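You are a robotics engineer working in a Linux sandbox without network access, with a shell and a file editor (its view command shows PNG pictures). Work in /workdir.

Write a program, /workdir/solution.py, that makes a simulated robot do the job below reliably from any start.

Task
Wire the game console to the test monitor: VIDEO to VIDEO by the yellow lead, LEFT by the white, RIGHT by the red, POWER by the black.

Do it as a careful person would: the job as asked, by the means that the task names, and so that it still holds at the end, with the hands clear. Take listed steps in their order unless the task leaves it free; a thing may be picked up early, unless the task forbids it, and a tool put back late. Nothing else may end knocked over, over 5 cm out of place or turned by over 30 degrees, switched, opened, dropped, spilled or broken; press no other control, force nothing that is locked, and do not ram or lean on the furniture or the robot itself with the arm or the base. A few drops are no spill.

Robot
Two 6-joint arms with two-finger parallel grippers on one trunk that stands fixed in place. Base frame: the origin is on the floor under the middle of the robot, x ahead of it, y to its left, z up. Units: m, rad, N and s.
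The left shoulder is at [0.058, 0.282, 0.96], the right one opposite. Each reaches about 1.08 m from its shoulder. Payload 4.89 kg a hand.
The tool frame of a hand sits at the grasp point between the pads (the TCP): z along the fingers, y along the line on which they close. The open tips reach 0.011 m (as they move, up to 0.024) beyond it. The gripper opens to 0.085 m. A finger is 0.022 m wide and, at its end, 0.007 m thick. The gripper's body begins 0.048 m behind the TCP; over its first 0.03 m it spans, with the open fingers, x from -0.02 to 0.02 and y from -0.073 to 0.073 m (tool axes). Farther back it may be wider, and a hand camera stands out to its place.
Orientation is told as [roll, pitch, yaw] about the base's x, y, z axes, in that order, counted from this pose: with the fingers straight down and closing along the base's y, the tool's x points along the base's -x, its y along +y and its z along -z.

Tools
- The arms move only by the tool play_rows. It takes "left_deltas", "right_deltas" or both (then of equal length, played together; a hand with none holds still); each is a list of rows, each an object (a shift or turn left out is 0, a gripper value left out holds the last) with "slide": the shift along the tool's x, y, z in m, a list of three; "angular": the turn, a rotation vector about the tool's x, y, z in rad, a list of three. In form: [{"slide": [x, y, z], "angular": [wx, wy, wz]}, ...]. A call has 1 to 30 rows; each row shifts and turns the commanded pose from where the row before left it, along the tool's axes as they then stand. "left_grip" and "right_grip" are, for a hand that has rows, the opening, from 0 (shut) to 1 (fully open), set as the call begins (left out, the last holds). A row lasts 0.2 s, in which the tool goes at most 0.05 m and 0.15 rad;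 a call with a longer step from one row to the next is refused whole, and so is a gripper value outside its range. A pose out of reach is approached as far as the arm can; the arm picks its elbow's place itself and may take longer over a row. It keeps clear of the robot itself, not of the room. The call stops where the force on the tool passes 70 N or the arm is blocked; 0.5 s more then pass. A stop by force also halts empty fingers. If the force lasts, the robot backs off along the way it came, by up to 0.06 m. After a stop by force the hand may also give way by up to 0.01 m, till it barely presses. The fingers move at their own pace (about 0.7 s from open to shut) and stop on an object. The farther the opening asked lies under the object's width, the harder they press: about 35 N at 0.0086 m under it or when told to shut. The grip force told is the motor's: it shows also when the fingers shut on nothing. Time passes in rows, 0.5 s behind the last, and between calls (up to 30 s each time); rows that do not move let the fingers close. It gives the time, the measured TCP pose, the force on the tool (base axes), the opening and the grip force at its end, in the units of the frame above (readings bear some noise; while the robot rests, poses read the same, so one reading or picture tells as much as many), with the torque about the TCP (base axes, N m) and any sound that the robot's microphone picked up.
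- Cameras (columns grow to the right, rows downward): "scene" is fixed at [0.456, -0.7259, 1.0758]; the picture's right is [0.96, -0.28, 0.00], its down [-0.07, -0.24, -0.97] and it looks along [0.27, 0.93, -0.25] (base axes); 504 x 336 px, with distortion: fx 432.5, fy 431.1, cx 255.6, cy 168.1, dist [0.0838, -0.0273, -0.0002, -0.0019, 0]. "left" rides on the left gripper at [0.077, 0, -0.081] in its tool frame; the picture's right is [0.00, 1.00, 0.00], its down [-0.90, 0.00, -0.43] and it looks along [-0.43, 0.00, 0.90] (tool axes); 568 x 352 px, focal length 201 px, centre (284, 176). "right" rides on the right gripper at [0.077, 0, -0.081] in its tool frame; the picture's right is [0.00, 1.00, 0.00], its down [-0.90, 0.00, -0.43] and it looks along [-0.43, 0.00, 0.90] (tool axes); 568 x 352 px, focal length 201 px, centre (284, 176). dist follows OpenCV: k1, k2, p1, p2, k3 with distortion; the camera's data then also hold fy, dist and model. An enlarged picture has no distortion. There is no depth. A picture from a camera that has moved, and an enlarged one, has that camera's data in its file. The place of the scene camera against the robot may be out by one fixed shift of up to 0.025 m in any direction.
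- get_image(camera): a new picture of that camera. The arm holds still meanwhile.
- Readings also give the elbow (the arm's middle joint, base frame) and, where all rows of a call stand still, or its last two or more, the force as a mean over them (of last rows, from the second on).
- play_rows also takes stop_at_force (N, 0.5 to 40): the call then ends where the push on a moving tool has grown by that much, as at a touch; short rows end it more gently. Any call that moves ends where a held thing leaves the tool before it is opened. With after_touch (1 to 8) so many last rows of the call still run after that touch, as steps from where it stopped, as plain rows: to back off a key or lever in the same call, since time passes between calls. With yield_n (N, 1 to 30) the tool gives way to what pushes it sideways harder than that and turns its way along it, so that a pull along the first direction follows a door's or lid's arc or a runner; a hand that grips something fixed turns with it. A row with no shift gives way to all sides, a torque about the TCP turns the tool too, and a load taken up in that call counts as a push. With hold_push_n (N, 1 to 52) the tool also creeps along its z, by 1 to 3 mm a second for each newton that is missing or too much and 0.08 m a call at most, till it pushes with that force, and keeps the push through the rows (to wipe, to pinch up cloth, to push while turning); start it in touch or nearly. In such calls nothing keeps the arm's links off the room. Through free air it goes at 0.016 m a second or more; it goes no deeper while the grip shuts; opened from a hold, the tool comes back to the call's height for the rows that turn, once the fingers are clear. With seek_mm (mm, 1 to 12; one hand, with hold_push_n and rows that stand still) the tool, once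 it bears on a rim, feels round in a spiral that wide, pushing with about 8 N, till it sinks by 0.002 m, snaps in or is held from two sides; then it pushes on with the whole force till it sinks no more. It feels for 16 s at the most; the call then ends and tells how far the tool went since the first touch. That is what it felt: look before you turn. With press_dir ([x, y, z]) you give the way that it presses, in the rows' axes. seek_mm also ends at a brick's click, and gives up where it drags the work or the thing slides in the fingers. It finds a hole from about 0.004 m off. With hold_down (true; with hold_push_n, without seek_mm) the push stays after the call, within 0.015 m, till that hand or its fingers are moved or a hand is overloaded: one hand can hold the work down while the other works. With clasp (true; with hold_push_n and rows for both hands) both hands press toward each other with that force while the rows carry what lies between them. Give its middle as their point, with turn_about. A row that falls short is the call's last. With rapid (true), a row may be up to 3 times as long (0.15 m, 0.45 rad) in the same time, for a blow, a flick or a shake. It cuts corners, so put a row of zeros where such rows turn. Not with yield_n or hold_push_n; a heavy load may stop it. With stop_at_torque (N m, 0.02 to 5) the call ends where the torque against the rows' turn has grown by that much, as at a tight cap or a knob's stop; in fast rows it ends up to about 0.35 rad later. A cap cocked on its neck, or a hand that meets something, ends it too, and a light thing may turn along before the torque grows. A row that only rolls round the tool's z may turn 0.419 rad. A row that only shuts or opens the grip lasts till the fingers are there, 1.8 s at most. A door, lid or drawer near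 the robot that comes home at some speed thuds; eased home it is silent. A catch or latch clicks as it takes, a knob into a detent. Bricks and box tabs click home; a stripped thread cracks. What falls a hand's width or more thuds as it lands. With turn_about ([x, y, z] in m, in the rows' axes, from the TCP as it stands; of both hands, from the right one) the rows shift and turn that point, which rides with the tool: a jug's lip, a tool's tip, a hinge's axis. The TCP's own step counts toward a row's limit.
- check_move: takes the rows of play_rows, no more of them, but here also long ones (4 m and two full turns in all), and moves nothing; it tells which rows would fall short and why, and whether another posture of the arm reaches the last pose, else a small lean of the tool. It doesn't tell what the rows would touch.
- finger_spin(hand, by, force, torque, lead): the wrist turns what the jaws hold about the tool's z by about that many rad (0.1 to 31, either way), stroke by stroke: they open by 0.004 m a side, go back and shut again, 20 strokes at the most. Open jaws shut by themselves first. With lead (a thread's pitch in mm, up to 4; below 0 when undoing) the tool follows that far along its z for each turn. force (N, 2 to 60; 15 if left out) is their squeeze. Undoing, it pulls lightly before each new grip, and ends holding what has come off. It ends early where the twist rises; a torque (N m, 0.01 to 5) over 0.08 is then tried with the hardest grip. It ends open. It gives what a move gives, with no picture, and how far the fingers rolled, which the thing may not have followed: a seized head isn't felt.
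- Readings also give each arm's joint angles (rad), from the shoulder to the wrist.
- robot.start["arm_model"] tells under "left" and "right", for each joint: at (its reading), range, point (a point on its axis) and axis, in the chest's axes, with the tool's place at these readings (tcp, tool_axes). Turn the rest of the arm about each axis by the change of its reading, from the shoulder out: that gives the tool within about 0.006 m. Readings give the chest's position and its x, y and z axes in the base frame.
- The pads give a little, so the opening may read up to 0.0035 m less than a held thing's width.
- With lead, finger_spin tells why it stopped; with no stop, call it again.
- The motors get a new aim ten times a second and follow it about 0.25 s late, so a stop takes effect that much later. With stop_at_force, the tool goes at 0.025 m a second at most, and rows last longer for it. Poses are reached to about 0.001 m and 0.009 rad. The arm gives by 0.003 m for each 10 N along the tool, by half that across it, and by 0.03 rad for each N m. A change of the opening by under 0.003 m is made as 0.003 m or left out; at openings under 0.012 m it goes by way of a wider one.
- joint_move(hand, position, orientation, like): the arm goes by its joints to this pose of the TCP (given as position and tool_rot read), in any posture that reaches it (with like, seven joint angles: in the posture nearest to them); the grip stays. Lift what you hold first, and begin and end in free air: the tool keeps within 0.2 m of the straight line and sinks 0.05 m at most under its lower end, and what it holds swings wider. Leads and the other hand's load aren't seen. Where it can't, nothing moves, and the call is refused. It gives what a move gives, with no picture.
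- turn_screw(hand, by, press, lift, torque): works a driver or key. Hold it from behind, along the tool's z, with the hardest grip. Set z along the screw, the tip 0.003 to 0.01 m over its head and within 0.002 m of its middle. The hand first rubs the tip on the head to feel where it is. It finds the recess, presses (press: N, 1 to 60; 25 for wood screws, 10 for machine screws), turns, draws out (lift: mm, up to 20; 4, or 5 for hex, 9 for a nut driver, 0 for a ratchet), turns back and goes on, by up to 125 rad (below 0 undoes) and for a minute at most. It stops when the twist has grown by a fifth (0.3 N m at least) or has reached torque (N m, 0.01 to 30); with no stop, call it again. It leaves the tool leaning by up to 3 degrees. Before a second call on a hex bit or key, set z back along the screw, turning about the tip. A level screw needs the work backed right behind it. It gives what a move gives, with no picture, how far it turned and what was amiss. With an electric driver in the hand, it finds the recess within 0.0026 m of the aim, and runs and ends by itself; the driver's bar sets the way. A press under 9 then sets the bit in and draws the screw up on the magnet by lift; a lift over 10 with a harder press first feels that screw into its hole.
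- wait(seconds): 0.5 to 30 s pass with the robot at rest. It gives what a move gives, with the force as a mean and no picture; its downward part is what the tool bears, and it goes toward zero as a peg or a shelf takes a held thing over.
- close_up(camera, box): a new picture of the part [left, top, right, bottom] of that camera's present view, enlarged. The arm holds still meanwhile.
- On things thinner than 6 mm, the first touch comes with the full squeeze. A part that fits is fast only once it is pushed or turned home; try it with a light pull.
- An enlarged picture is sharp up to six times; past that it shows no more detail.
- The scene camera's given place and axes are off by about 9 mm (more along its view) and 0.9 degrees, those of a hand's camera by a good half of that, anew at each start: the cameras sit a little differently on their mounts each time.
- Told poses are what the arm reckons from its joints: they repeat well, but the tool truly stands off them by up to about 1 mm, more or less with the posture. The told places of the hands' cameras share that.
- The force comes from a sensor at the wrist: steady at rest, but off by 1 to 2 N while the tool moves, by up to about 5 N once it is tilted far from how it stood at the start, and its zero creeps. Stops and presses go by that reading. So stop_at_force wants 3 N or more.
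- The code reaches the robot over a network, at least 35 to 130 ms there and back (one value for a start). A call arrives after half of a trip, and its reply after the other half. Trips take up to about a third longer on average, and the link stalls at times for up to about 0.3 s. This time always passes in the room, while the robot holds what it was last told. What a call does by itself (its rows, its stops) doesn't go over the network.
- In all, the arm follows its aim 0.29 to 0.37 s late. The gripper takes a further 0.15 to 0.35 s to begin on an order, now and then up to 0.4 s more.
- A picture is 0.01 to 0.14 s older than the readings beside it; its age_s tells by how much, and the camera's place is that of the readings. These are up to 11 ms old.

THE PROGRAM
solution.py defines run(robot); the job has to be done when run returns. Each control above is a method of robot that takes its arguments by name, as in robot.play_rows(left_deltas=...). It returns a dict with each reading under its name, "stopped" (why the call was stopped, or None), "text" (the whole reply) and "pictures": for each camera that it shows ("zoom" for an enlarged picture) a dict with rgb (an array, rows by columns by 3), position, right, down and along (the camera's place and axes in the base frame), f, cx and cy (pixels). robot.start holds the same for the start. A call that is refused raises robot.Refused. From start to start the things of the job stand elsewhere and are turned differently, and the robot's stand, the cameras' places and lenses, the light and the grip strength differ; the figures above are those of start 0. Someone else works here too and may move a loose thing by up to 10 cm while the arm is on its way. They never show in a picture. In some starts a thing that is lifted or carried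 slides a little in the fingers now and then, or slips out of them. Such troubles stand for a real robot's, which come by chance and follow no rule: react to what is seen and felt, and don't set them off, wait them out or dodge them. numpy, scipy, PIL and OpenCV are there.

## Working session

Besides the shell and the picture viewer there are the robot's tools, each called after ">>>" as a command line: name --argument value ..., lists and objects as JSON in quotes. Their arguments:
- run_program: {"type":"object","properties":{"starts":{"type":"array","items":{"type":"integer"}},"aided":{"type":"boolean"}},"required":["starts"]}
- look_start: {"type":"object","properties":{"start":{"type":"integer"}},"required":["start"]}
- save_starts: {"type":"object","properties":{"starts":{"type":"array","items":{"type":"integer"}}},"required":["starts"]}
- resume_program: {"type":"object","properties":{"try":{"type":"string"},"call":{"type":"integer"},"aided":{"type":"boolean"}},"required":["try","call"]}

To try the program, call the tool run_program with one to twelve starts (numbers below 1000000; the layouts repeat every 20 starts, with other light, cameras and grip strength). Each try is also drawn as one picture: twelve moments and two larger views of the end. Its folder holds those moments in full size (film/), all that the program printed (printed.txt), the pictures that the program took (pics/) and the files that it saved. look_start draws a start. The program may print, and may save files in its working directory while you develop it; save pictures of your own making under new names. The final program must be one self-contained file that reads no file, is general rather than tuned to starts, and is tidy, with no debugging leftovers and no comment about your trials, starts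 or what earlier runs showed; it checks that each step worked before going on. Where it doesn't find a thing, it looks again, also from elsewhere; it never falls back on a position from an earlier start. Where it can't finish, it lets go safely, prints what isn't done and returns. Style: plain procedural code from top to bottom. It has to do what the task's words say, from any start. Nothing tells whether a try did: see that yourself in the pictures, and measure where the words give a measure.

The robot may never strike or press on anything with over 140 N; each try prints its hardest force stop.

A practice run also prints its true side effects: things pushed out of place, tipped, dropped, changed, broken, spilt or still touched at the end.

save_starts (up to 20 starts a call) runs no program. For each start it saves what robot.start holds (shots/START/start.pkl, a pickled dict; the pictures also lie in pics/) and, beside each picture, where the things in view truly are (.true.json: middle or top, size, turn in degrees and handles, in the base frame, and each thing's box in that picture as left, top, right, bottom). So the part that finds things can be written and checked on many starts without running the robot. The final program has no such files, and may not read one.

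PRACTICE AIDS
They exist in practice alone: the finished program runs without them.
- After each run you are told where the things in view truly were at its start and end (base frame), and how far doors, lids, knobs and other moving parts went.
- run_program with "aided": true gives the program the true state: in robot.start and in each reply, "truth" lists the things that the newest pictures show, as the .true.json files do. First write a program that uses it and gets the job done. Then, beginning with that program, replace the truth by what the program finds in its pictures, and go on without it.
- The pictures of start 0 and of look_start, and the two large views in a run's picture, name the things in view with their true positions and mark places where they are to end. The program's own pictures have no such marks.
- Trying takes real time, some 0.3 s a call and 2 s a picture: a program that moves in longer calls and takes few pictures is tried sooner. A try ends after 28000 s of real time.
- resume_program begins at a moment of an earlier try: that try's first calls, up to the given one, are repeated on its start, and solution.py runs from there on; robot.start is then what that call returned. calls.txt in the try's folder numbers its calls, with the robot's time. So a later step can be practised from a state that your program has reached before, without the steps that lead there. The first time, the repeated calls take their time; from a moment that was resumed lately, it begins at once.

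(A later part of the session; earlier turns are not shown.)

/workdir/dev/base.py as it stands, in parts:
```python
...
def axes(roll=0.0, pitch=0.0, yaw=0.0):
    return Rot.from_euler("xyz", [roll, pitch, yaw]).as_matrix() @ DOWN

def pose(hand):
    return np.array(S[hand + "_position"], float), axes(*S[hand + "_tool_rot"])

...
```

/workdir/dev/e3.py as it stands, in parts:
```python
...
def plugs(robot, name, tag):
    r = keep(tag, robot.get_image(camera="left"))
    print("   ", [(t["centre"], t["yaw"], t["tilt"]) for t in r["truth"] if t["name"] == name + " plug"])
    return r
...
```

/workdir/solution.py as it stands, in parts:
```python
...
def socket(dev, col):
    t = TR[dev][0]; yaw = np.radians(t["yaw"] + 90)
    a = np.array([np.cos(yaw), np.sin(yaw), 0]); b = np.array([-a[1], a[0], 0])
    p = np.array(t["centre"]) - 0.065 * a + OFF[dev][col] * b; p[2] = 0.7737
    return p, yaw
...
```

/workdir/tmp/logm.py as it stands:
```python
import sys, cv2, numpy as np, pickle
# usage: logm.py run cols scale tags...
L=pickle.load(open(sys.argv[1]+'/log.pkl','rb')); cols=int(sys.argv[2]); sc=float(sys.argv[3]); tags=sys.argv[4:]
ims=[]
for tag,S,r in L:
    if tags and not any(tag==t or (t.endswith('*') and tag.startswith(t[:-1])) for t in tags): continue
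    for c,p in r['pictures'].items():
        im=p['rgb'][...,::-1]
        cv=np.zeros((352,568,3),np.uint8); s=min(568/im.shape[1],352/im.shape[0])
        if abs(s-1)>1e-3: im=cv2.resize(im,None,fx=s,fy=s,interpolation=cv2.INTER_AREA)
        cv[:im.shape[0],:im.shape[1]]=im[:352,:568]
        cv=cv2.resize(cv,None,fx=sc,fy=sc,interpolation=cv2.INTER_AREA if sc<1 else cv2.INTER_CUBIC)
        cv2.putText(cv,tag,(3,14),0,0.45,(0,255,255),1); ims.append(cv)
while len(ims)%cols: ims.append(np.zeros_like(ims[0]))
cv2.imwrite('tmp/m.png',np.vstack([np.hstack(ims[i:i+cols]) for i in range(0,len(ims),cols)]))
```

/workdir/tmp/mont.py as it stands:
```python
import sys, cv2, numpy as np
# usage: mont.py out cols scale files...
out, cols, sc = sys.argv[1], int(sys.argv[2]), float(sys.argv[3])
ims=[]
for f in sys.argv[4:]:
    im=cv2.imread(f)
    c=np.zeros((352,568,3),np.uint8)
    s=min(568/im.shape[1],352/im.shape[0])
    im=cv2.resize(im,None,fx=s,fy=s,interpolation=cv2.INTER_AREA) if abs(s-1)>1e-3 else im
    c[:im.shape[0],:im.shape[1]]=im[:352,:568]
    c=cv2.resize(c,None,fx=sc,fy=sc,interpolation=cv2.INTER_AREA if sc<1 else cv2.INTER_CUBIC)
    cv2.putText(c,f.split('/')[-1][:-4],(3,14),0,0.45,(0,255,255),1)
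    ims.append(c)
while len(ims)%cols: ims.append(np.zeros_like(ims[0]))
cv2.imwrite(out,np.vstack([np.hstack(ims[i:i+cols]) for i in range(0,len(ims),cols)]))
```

View /workdir/tmp/m.png

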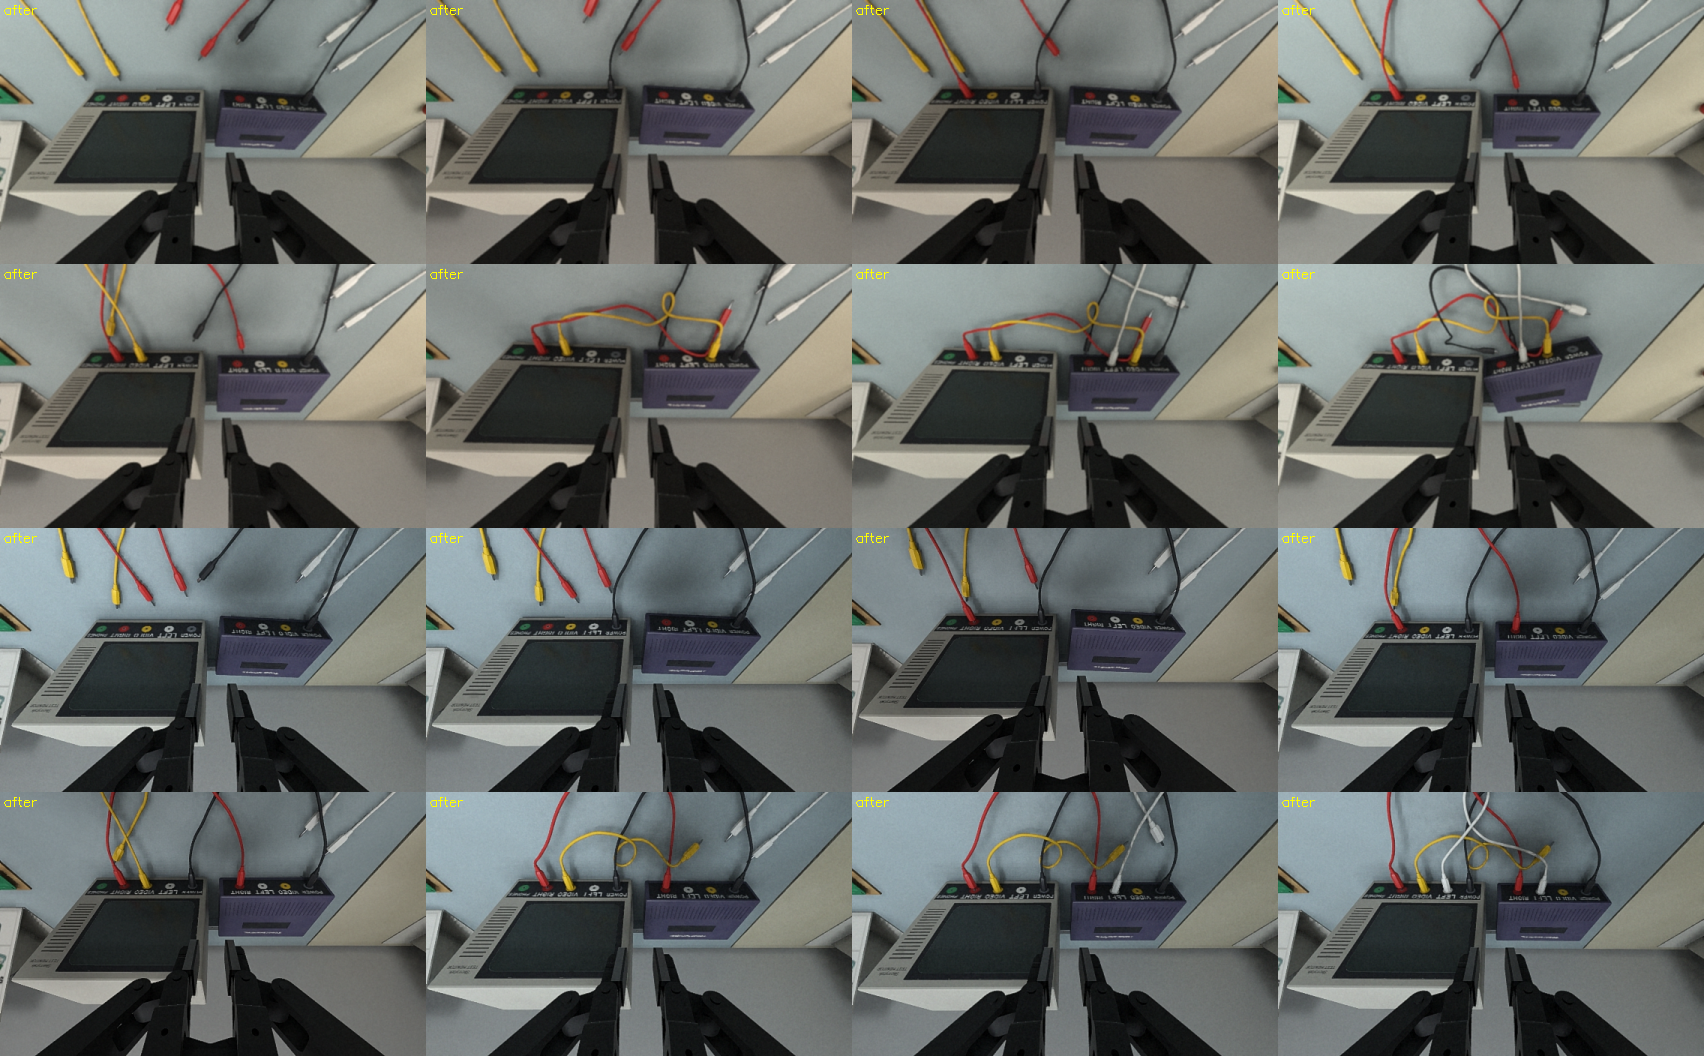

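```bash
cd /workdir
cat > tmp/reach.py <<'E'
import sys; sys.path.insert(0,'dev')
from base import *
st=pickle.load(open('shots/0/start.pkl','rb'))
def fk(m,q):
    R=np.eye(3); t=np.zeros(3); J=[]
    for a,p,d in zip(np.array(m['axis']),np.array(m['point']),q-np.array(m['at'])):
        J.append((R@a,R@p+t))
        Q=Rot.from_rotvec(a*d).as_matrix()
        t=t+R@(p-Q@p); R=R@Q
    P=R@m['tcp']+t
    return P+[0,0,0.96],R@np.array(m['tool_axes']).T,np.array([np.r_[np.cross(a,P-p),a] for a,p in J]).T
def ik(m,p,R):
    q=np.array(m['at']); lo,hi=np.array(m['range']).T; lo=lo.copy(); lo[3]=0.25
    for i in range(40):
        P,Q,J=fk(m,q); e=np.r_[p-P,Rot.from_matrix(R@Q.T).as_rotvec()]
        if np.abs(e).max()<1e-3: return q
        d=J.T@np.linalg.solve(J@J.T+1e-3*np.eye(6),e); d*=min(1,0.4/np.abs(d).max())
        q=np.clip(q+d,lo,hi)
for h in ['right','left']:
  m=st['arm_model'][h]; sg=1 if h=='right' else -1
  for tilt,z in ((0.45,0.76),(0.0,0.99),(0.2,0.99)):
    for yaw in ([-1.9,-1.2,-0.6,0,0.6,1.2,1.9] if tilt==0.45 else [0]):
        out=[]
        for x in (0.6,0.7,0.75,0.8,0.84):
            R=axes(0,-tilt,yaw); lo,hi=-0.45,0.7
            if ik(m,np.array([x,sg*lo,z])-0.0235*R[:,2],R) is None: out.append(None); continue
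            for k in range(7):
                y=(lo+hi)/2
                if ik(m,np.array([x,sg*y,z])-0.0235*R[:,2],R) is None: hi=y
                else: lo=y
            out.append(round(sg*lo,2))
        print(h,tilt,z,'yaw',yaw,out)
E
python3 tmp/reach.py
```

```text
right 0.45 0.76 yaw -1.9 [0.17, 0.08, 0.02, -0.05, -0.13]
right 0.45 0.76 yaw -1.2 [0.24, 0.16, 0.12, 0.07, 0.02]
right 0.45 0.76 yaw -0.6 [0.31, 0.25, 0.21, 0.17, 0.12]
right 0.45 0.76 yaw 0 [0.39, 0.32, 0.29, 0.24, 0.21]
right 0.45 0.76 yaw 0.6 [0.44, 0.37, 0.33, 0.29, 0.24]
right 0.45 0.76 yaw 1.2 [0.45, 0.38, 0.33, 0.28, 0.22]
right 0.45 0.76 yaw 1.9 [0.4, 0.3, 0.25, 0.18, 0.11]
right 0.0 0.99 yaw 0 [0.25, 0.16, 0.1, 0.03, -0.05]
right 0.2 0.99 yaw 0 [0.3, 0.22, 0.17, 0.12, 0.06]
left 0.45 0.76 yaw -1.9 [-0.4, -0.3, -0.25, -0.18, -0.11]
left 0.45 0.76 yaw -1.2 [-0.45, -0.38, -0.33, -0.28, -0.22]
left 0.45 0.76 yaw -0.6 [-0.44, -0.37, -0.33, -0.29, -0.24]
left 0.45 0.76 yaw 0 [-0.39, -0.32, -0.29, -0.24, -0.21]
left 0.45 0.76 yaw 0.6 [-0.31, -0.25, -0.21, -0.17, -0.12]
left 0.45 0.76 yaw 1.2 [-0.23, -0.16, -0.12, -0.06, -0.02]
left 0.45 0.76 yaw 1.9 [-0.17, -0.08, -0.02, 0.05, 0.13]
left 0.0 0.99 yaw 0 [-0.25, -0.16, -0.1, -0.03, 0.05]
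left 0.2 0.99 yaw 0 [-0.3, -0.22, -0.17, -0.12, -0.06]
```

```bash
cd /workdir; df -h . | tail -1; cat > dev/a_motion.py <<'E'
"""Wire the game console to the test monitor with the four leads."""
import cv2
import numpy as np
from scipy import ndimage
from scipy.optimize import least_squares
from scipy.spatial.transform import Rotation

HANDS = ("left", "right")
SIDE = {"left": 1.0, "right": -1.0}
OTHER = {"left": "right", "right": "left"}
UP = np.array([0.0, 0.0, 1.0])

# The gripper. "Tip" is the point between the ends of the nearly shut fingers.
TIP = 0.0235
FULL_OPENING = 0.085
LEAN = 0.45
IMAGE_SIZE = np.array([568.0, 352.0])

# The devices: ring colours and their places along the panel, to the left as one faces it.
SOCKETS = {
    "console": {"black": 0.066, "yellow": 0.022, "white": -0.022, "red": -0.066},
    "monitor": {"black": 0.088, "white": 0.044, "yellow": 0.0, "red": -0.044, "green": -0.088},
}
DEVICE_SIZE = {"console": (0.13, 0.21, 0.064), "monitor": (0.13, 0.23, 0.215)}
SOCKET_HEIGHT = 0.0335
RING_RADIUS = 0.009

# What the program knows at present; filled from readings and pictures only.
readings = {}
world = {}
random = np.random.default_rng(0)


# ---------------------------------------------------------------- geometry

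def unit(v):
    return v / np.maximum(np.linalg.norm(v, axis=-1, keepdims=True), 1e-9)


def heading(yaw):
    return np.array([np.cos(yaw), np.sin(yaw), 0.0])


def wrap(angle):
    return (angle + np.pi) % (2 * np.pi) - np.pi


def tool_axes(yaw=0.0, lean=LEAN, roll=0.0):
    """Tool axes with the fingers leaning forward along the heading `yaw`."""
    return Rotation.from_euler("xyz", [roll, -lean, yaw]).as_matrix() @ np.diag([-1.0, 1.0, -1.0])


# ---------------------------------------------------------------- moving

def note(reply):
    readings.update({k: v for k, v in reply.items() if k.startswith(HANDS)})
    if "heard:" in reply["text"]:
        world["sounds"] += " " + " ".join(s for s in reply["text"].splitlines() if "heard:" in s)
    return reply


def tip_pose(hand):
    roll, pitch, yaw = readings[hand + "_tool_rot"]
    axes = tool_axes(yaw, -pitch, roll)
    return np.array(readings[hand + "_position"]) + TIP * axes[:, 2], axes


def force(hand):
    return np.array(readings[hand + "_contact_force"])


def rows_through(hand, poses, step):
    """Rows that take the tip from where it is through `poses`, in straight lines."""
    rows = []
    tip, axes = tip_pose(hand)
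    for goal, goal_axes in poses:
        turn = Rotation.from_matrix(axes.T @ goal_axes).as_rotvec()
        count = max(1, int(np.ceil(max(np.linalg.norm(goal - tip) / step, np.linalg.norm(turn) / 0.14))))
        shift = (goal - tip) / count
        for _ in range(count):
            turned = axes @ Rotation.from_rotvec(turn / count).as_matrix()
            slide = axes.T @ (shift - TIP * (turned[:, 2] - axes[:, 2]))
            rows.append({"slide": slide.tolist(), "angular": (turn / count).tolist()})
            tip, axes = tip + shift, turned
    return rows


def play(robot, rows, openings=None, **options):
    """Play rows for one or both hands; return why the robot stopped early, or None."""
    length = max(len(r) for r in rows.values())
    for first in range(0, length, 30):
        arguments = dict(options)
        for hand, own in rows.items():
            arguments[hand + "_deltas"] = (own + [{}] * (length - len(own)))[first:first + 30]
            if openings and hand in openings:
                arguments[hand + "_grip"] = min(1.0, openings[hand] / FULL_OPENING)
        stopped = note(robot.play_rows(**arguments))["stopped"]
        if stopped:
            return stopped
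    return None


def move(robot, hand, poses, opening=None, step=0.045, settle=0, **options):
    rows = rows_through(hand, poses, step) + [{}] * settle
    return play(robot, {hand: rows}, None if opening is None else {hand: opening}, **options)


def move_both(robot, poses, openings=None, settle=0):
    rows = {hand: rows_through(hand, own, 0.045) + [{}] * settle for hand, own in poses.items()}
    return play(robot, rows, openings)


def set_opening(robot, hand, opening):
    play(robot, {hand: [{}] * 3}, {hand: opening})


def can_reach(hand, tip, axes):
    """Whether the arm takes this pose with some bend left in its elbow."""
    model = world["arms"][hand]
    low, high = np.array(model["range"]).T
    low[3] = max(low[3], 0.22)
    goal = tip - TIP * axes[:, 2] - world["chest"]
    angles = np.array(model["at"])
    for _ in range(40):
        turn, shift, lines = np.eye(3), np.zeros(3), []
        changes = Rotation.from_rotvec(np.array(model["axis"]) * (angles - model["at"])[:, None]).as_matrix()
        for axis, point, change in zip(np.array(model["axis"]), np.array(model["point"]), changes):
            lines.append((turn @ axis, turn @ point + shift))
            shift, turn = shift + turn @ (point - change @ point), turn @ change
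        tcp = turn @ model["tcp"] + shift
        twist = Rotation.from_matrix(axes @ np.array(model["tool_axes"]) @ turn.T).as_rotvec()
        error = np.concatenate([goal - tcp, twist])
        if np.abs(error).max() < 1e-3:
            return True
        directions, points = np.array(lines).transpose(1, 0, 2)
        jacobian = np.hstack([np.cross(directions, tcp - points), directions]).T
        change = jacobian.T @ np.linalg.solve(jacobian @ jacobian.T + 1e-3 * np.eye(6), error)
        angles = np.clip(angles + change * min(1.0, 0.4 / np.abs(change).max()), low, high)
    return False


# ---------------------------------------------------------------- cameras

def mounted(view, mount):
    """The view with its camera's told place corrected by the mount's shift and turn."""
    told = view["told_axes"]
    return dict(view, position=view["told_position"] + told @ mount[:3],
                axes=told @ Rotation.from_rotvec(mount[3:]).as_matrix())


def take_view(robot, hand, centre=None, zoom=1.0):
    """A picture of the hand's camera, enlarged about the pixel `centre` if `zoom` is over 1."""
    if zoom > 1:
        half = IMAGE_SIZE / zoom / 2
        centre = np.clip(centre, half, IMAGE_SIZE - half)
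        reply = robot.close_up(camera=hand, box=np.concatenate([centre - half, centre + half]).tolist())
        picture = note(reply)["pictures"]["zoom"]
    else:
        picture = note(robot.get_image(camera=hand))["pictures"][hand]
    view = {"hand": hand, "rgb": np.asarray(picture["rgb"], np.float32), "f": picture["f"],
            "centre": np.array([picture["cx"], picture["cy"]]) - 0.5,
            "told_position": np.array(picture["position"]),
            "told_axes": np.stack([picture[k] for k in ("right", "down", "along")], 1),
            "tool": tip_pose(hand), "opening": readings[hand + "_opening"]}
    return mounted(view, world["mounts"][hand])


def look_at(robot, hand, point, zoom):
    """An enlarged picture with `point` in its middle."""
    tip, axes = tip_pose(hand)
    camera = world["cameras"][hand]
    place = mounted({"told_position": tip + axes @ camera["position"], "told_axes": axes @ camera["axes"],
                     "f": camera["f"], "centre": IMAGE_SIZE / 2}, world["mounts"][hand])
    return take_view(robot, hand, project(place, point), zoom)


def project(view, points):
    local = (points - view["position"]) @ view["axes"]
    return view["centre"] + view["f"] * local[..., :2] / np.maximum(local[..., 2:], 1e-3)


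def ray(view, pixel):
    return view["axes"] @ np.append((pixel - view["centre"]) / view["f"], 1.0)


def on_level(view, pixel, z):
    direction = ray(view, pixel)
    return view["position"] + direction * (z - view["position"][2]) / direction[2]


def sample(view, image, points, outside=0.0):
    """Values of `image`, which belongs to the view, where these points of the room show."""
    pixels = project(view, points).astype(np.float32)
    flat = pixels.reshape(-1, pixels.shape[-2], 2)
    values = cv2.remap(image, flat[..., 0], flat[..., 1], cv2.INTER_LINEAR,
                       borderMode=cv2.BORDER_CONSTANT, borderValue=(outside,) * 4)
    return values.reshape(pixels.shape[:-1] + image.shape[2:])


def begin(robot):
    """Start from the first readings alone."""
    readings.clear()
    world.clear()
    world.update(sounds="", arms=robot.start["arm_model"], chest=np.array(robot.start["chest position"]),
                 mounts={hand: np.zeros(6) for hand in HANDS}, cameras={}, devices={})
    note(robot.start)
    for hand in HANDS:
        picture = robot.start["pictures"][hand]
        tip, axes = tip_pose(hand)
        world["cameras"][hand] = {
            "f": picture["f"], "position": axes.T @ (np.array(picture["position"]) - tip),
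            "axes": axes.T @ np.stack([picture[k] for k in ("right", "down", "along")], 1)}


E
cat > dev/b_devices.py <<'E'
# ---------------------------------------------------------------- the devices

def socket_point(device, colour, place=None):
    """Middle of a socket. A device's place is x, y, z of its socket row's middle, and its heading."""
    place = world["devices"][device] if place is None else place
    return place[:3] + SOCKETS[device][colour] * heading(place[3] + np.pi / 2)


def panel_points(centre, yaw, across, upward):
    return centre + across[..., None] * heading(yaw + np.pi / 2) + upward[..., None] * UP


def ring_colour(rgb):
    r, g, b = rgb + 4.0
    if r > 1.7 * g and r > 1.7 * b:
        return "red"
    if min(r, g) > 1.6 * b:
        return "yellow"
    return "green" if g > 1.3 * r else "plain"


def measure_ring(view, centre, yaw, reach=0.003):
    """The pixel at the middle of the free ring near `centre`, or None if it doesn't show whole."""
    angles = np.linspace(0, 2 * np.pi, 32, endpoint=False)
    spokes = np.stack([np.cos(angles), np.sin(angles)], 1)
    brightness = view["rgb"].max(2)
    for span in (reach, 0.002, 0.002):
        radii = RING_RADIUS + np.arange(-span, span + 1e-6, 0.0001)
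        profiles = sample(view, brightness, panel_points(centre, yaw, spokes[:, :1] * radii, spokes[:, 1:] * radii))
        drop = -ndimage.gaussian_filter1d(profiles, 4, axis=1, order=1, mode="nearest")
        edge = radii[drop.argmax(1)]
        good = (drop.max(1) > 0.4 * np.percentile(drop.max(1), 75)) & (profiles.min(1) > 0)
        design = np.column_stack([spokes, np.ones(32)])
        for limit in (0.002, 0.001, 0.0006):
            if good.sum() < 12:
                return None
            circle = np.linalg.lstsq(design[good], edge[good], rcond=None)[0]
            good &= np.abs(design @ circle - edge) < limit
        centre = panel_points(centre, yaw, circle[0], circle[1])
    contrast = np.median(profiles[:, :6]) / (np.median(profiles[:, -6:]) + 4.0)
    if good.sum() < 26 or contrast < 1.4 or abs(circle[2] - RING_RADIUS) > 0.0012:
        return None
    return project(view, centre)


def coloured_blobs(view):
    """Middles of the red and the yellow patches of a picture."""
    r, g, b = cv2.split(cv2.GaussianBlur(view["rgb"], (0, 0), 0.8) + 6.0)
    blobs = {}
    for colour, mask in (("red", (r > 1.6 * g) & (r > 1.6 * b)), ("yellow", (g > 1.5 * b) & (r > g) & (r < 1.6 * g))):
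        _, _, stats, middles = cv2.connectedComponentsWithStats(mask.astype(np.uint8))
        blobs[colour] = [m for m, s in zip(middles[1:], stats[1:]) if s[4] > 20 and s[2] < 2.5 * s[3] and s[3] < 2 * s[2]]
    return blobs


def search_device(view, device):
    """The device's place, from a red and a yellow patch with the other rings where they belong."""
    layout, blobs, best = SOCKETS[device], coloured_blobs(view), (0, None)
    for red in blobs["red"]:
        for yellow in blobs["yellow"]:
            rays = np.array([ray(view, red), ray(view, yellow)])
            if rays[:, 2].max() > -0.1:
                continue
            rays /= -rays[:, 2:]
            drop = (layout["yellow"] - layout["red"]) / max(np.linalg.norm(rays[1] - rays[0]), 1e-6)
            points = view["position"] + drop * rays
            along = unit(points[1] - points[0])
            place = np.append(points[0] - layout["red"] * along, np.arctan2(-along[0], along[1]))
            if abs(place[3]) > 0.8 or not 0.05 < drop < 0.6:
                continue
            rings = {c: measure_ring(view, socket_point(device, c, place), place[3]) for c in layout}
            shades = {c: sample(view, view["rgb"], socket_point(device, c, place) + 0.006 * np.array([along, -along]))
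                      .mean(0) for c in ("white", "black")}
            count = sum(pixel is not None for pixel in rings.values())
            white = ring_colour(shades["white"]) == "plain" and shades["white"].min() > 1.3 * shades["black"].min()
            if white and all(rings[c] is not None for c in ("red", "white", "yellow")) and count > best[0]:
                best = (count, place)
    return best[1]


def see_rings(view, reach=0.003):
    """(device, colour, pixel) of every free ring that shows whole."""
    found = [(device, colour, measure_ring(view, socket_point(device, colour), place[3], reach))
             for device, place in world["devices"].items() for colour in SOCKETS[device]]
    return [ring for ring in found if ring[2] is not None]


def find_devices(robot):
    """Look from further and further places until both socket rows are found."""
    for x, y, z in ((0.45, 0.14, 0.98), (0.55, 0.14, 0.99), (0.40, 0.28, 0.95), (0.35, 0.14, 0.90)):
        move_both(robot, {h: [(np.array([x, SIDE[h] * y, z]), tool_axes(0, 0.7))] for h in HANDS},
                  {h: FULL_OPENING for h in HANDS})
        for column in (284, 170, 398):
            for hand, devices in (("left", ("console", "monitor")), ("right", ("monitor", "console"))):
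                view = take_view(robot, hand, np.array([column, 140.0]), 2.2)
                for device in devices:
                    place = None if device in world["devices"] else search_device(view, device)
                    if place is not None:
                        world["devices"][device] = place
            if len(world["devices"]) == 2:
                return True
    return False


def adjust(views):
    """Fit the cameras' mounts and the devices' places to all rings in these (view, rings) pairs."""
    def unpack(x):
        mounts = dict(zip(HANDS, x[:12].reshape(2, 6)))
        return mounts, {device: np.insert(p, 2, x[18]) for device, p in zip(SOCKETS, x[12:18].reshape(2, 3))}

    def misfit(x):
        mounts, places = unpack(x)
        errors = [x[:12] / np.tile([0.01, 0.01, 0.01, 0.02, 0.02, 0.02], 2), (x[12:] - first[12:]) / 0.2]
        for view, rings in views:
            view = mounted(view, mounts[view["hand"]])
            errors += [(project(view, socket_point(d, c, places[d])) - pixel) * 300 / view["f"] for d, c, pixel in rings]
        return np.concatenate(errors)

    first = np.concatenate([world["mounts"][h] for h in HANDS] + [world["devices"][d][[0, 1, 3]] for d in SOCKETS]
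                           + [[np.mean([p[2] for p in world["devices"].values()])]])
    fit = least_squares(misfit, first, loss="soft_l1", x_scale=0.01)
    world["mounts"], world["devices"] = unpack(fit.x)
    world["table"] = fit.x[18] - SOCKET_HEIGHT


def calibrate(robot):
    """Find how each hand's camera sits on its mount, by viewing the rings from six poses."""
    views = []
    nearest = dict(zip(HANDS, sorted(SOCKETS, key=lambda d: -world["devices"][d][1])))
    for back, aside, above, yaw, lean in ((0.15, 0.02, 0.09, 0.0, 0.5), (0.15, 0.06, 0.08, -0.6, 0.5),
                                          (0.15, 0.07, 0.08, 0.45, 0.5), (0.15, 0.02, 0.11, 0.0, 0.05),
                                          (0.15, 0.02, 0.10, 0.0, 0.85), (0.08, 0.0, 0.03, 0.0, LEAN)):
        poses = {}
        for hand in HANDS:
            place = world["devices"][nearest[hand]]
            poses[hand] = [(place[:3] + [-back, SIDE[hand] * aside, above], tool_axes(SIDE[hand] * yaw, lean))]
        move_both(robot, poses, settle=2)
        for hand in HANDS:
            device = nearest[hand]
            view = look_at(robot, hand, world["devices"][device][:3], 2.0)
            place = search_device(view, device)
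            known = world["devices"][device]
            if place is not None and np.linalg.norm(place[:3] - known[:3]) < 0.04:
                rings = [(device, c, measure_ring(view, socket_point(device, c, place), place[3])) for c in SOCKETS[device]]
                views.append((view, [ring for ring in rings if ring[2] is not None]))
            else:
                views.append((view, see_rings(view, 0.005)))
        adjust(views)
    adjust([(view, see_rings(mounted(view, world["mounts"][view["hand"]]))) for view, _ in views])
    return all(sum(len(rings) > 1 for view, rings in views if view["hand"] == hand) >= 4 for hand in HANDS)


E
cat > dev/z_dev.py <<'E'


# ---- development wrapper
import pickle as _pickle, time as _time, copy as _copy
_views = []
_take = take_view
def take_view(robot, hand, centre=None, zoom=1.0):
    v = _take(robot, hand, centre, zoom)
    import inspect
    tag = "/".join(f.function for f in inspect.stack()[1:4] if f.function not in ("look_at", "run", "_run0"))
    v["id"] = len(_views)
    _views.append(0)
    with open("views.pkl", "ab") as fh:
        _pickle.dump((tag, dict(v, rgb=cv2.imencode(".png", v["rgb"].astype(np.uint8))[1]), _copy.deepcopy({k: x for k, x in world.items() if k != "maps"})), fh)
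    return v
_run0 = run
class _Proxy:
    def __init__(self, robot):
        self._r = robot; self.start = robot.start; self.Refused = robot.Refused; self.n = 0; self.fh = open("calls.log", "w")
    def __getattr__(self, name):
        f = getattr(self._r, name)
        def call(**kw):
            r = f(**kw); self.n += 1
            import inspect
            who = "<".join(x.function for x in inspect.stack()[1:6] if x.function not in ("play", "move", "run", "_run0", "take_view", "<module>"))
            line = f"{self.n} t={r.get('time_s')} v={len(_views)} {name} {who} " + str({k: (len(v) if 'deltas' in k else np.round(v, 3).tolist()) for k, v in kw.items() if k not in ('box', 'camera')})
            if name == "play_rows":
                for h in HANDS:
                    if h + "_deltas" in kw:
                        ro = r[h + "_tool_rot"]; ax = tool_axes(ro[2], -ro[1], ro[0])
                        line += f" | {h} {np.round(np.array(r[h + '_position']) + TIP * ax[:, 2], 4).tolist()} {ro} F{r[h + '_contact_force']} o{r[h + '_opening']}"
                line += " " + " ".join(l[:90] for l in r["text"].split("\n") if not l.startswith(("left", "right", "time_s", "chest")))
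            if "truth" in r:
                with open("truth.pkl", "ab") as fh: _pickle.dump((len(_views), r["truth"]), fh)
            self.fh.write(line + "\n"); self.fh.flush()
            return r
        return call
def run(robot):
    t = _time.time()
    np.set_printoptions(precision=4, suppress=True, linewidth=200)
    _run0(_Proxy(robot))
    print("real", round(_time.time() - t), "cpu", round(_time.process_time()))
E
cat > dev/e5.py <<'E'
def run(robot):
    begin(robot)
    print(find_devices(robot), world["devices"])
    print(calibrate(robot), world["devices"], world["mounts"], world["table"])
    mid = np.mean([p[:3] for p in world["devices"].values()], 0); mid[2] = world["table"]
    for dx, dy, z, lean in ((-0.13, 0.16, 0.21, 0.0), (-0.2, 0.26, 0.17, 0.15)):
        move_both(robot, {h: [(mid + [dx, SIDE[h] * dy, z], tool_axes(0, lean))] for h in HANDS}, settle=1)
        for h in HANDS:
            for y in (-0.19, 0.19):
                look_at(robot, h, mid + [-0.14, y, 0], 1.7)
    for h in HANDS: take_view(robot, h, np.array([284., 230.]), 3)
E
cat dev/a_motion.py dev/b_devices.py dev/e5.py dev/z_dev.py > solution.py
```

```text
/dev/vda        252G  1.6G   80G   2% /
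```

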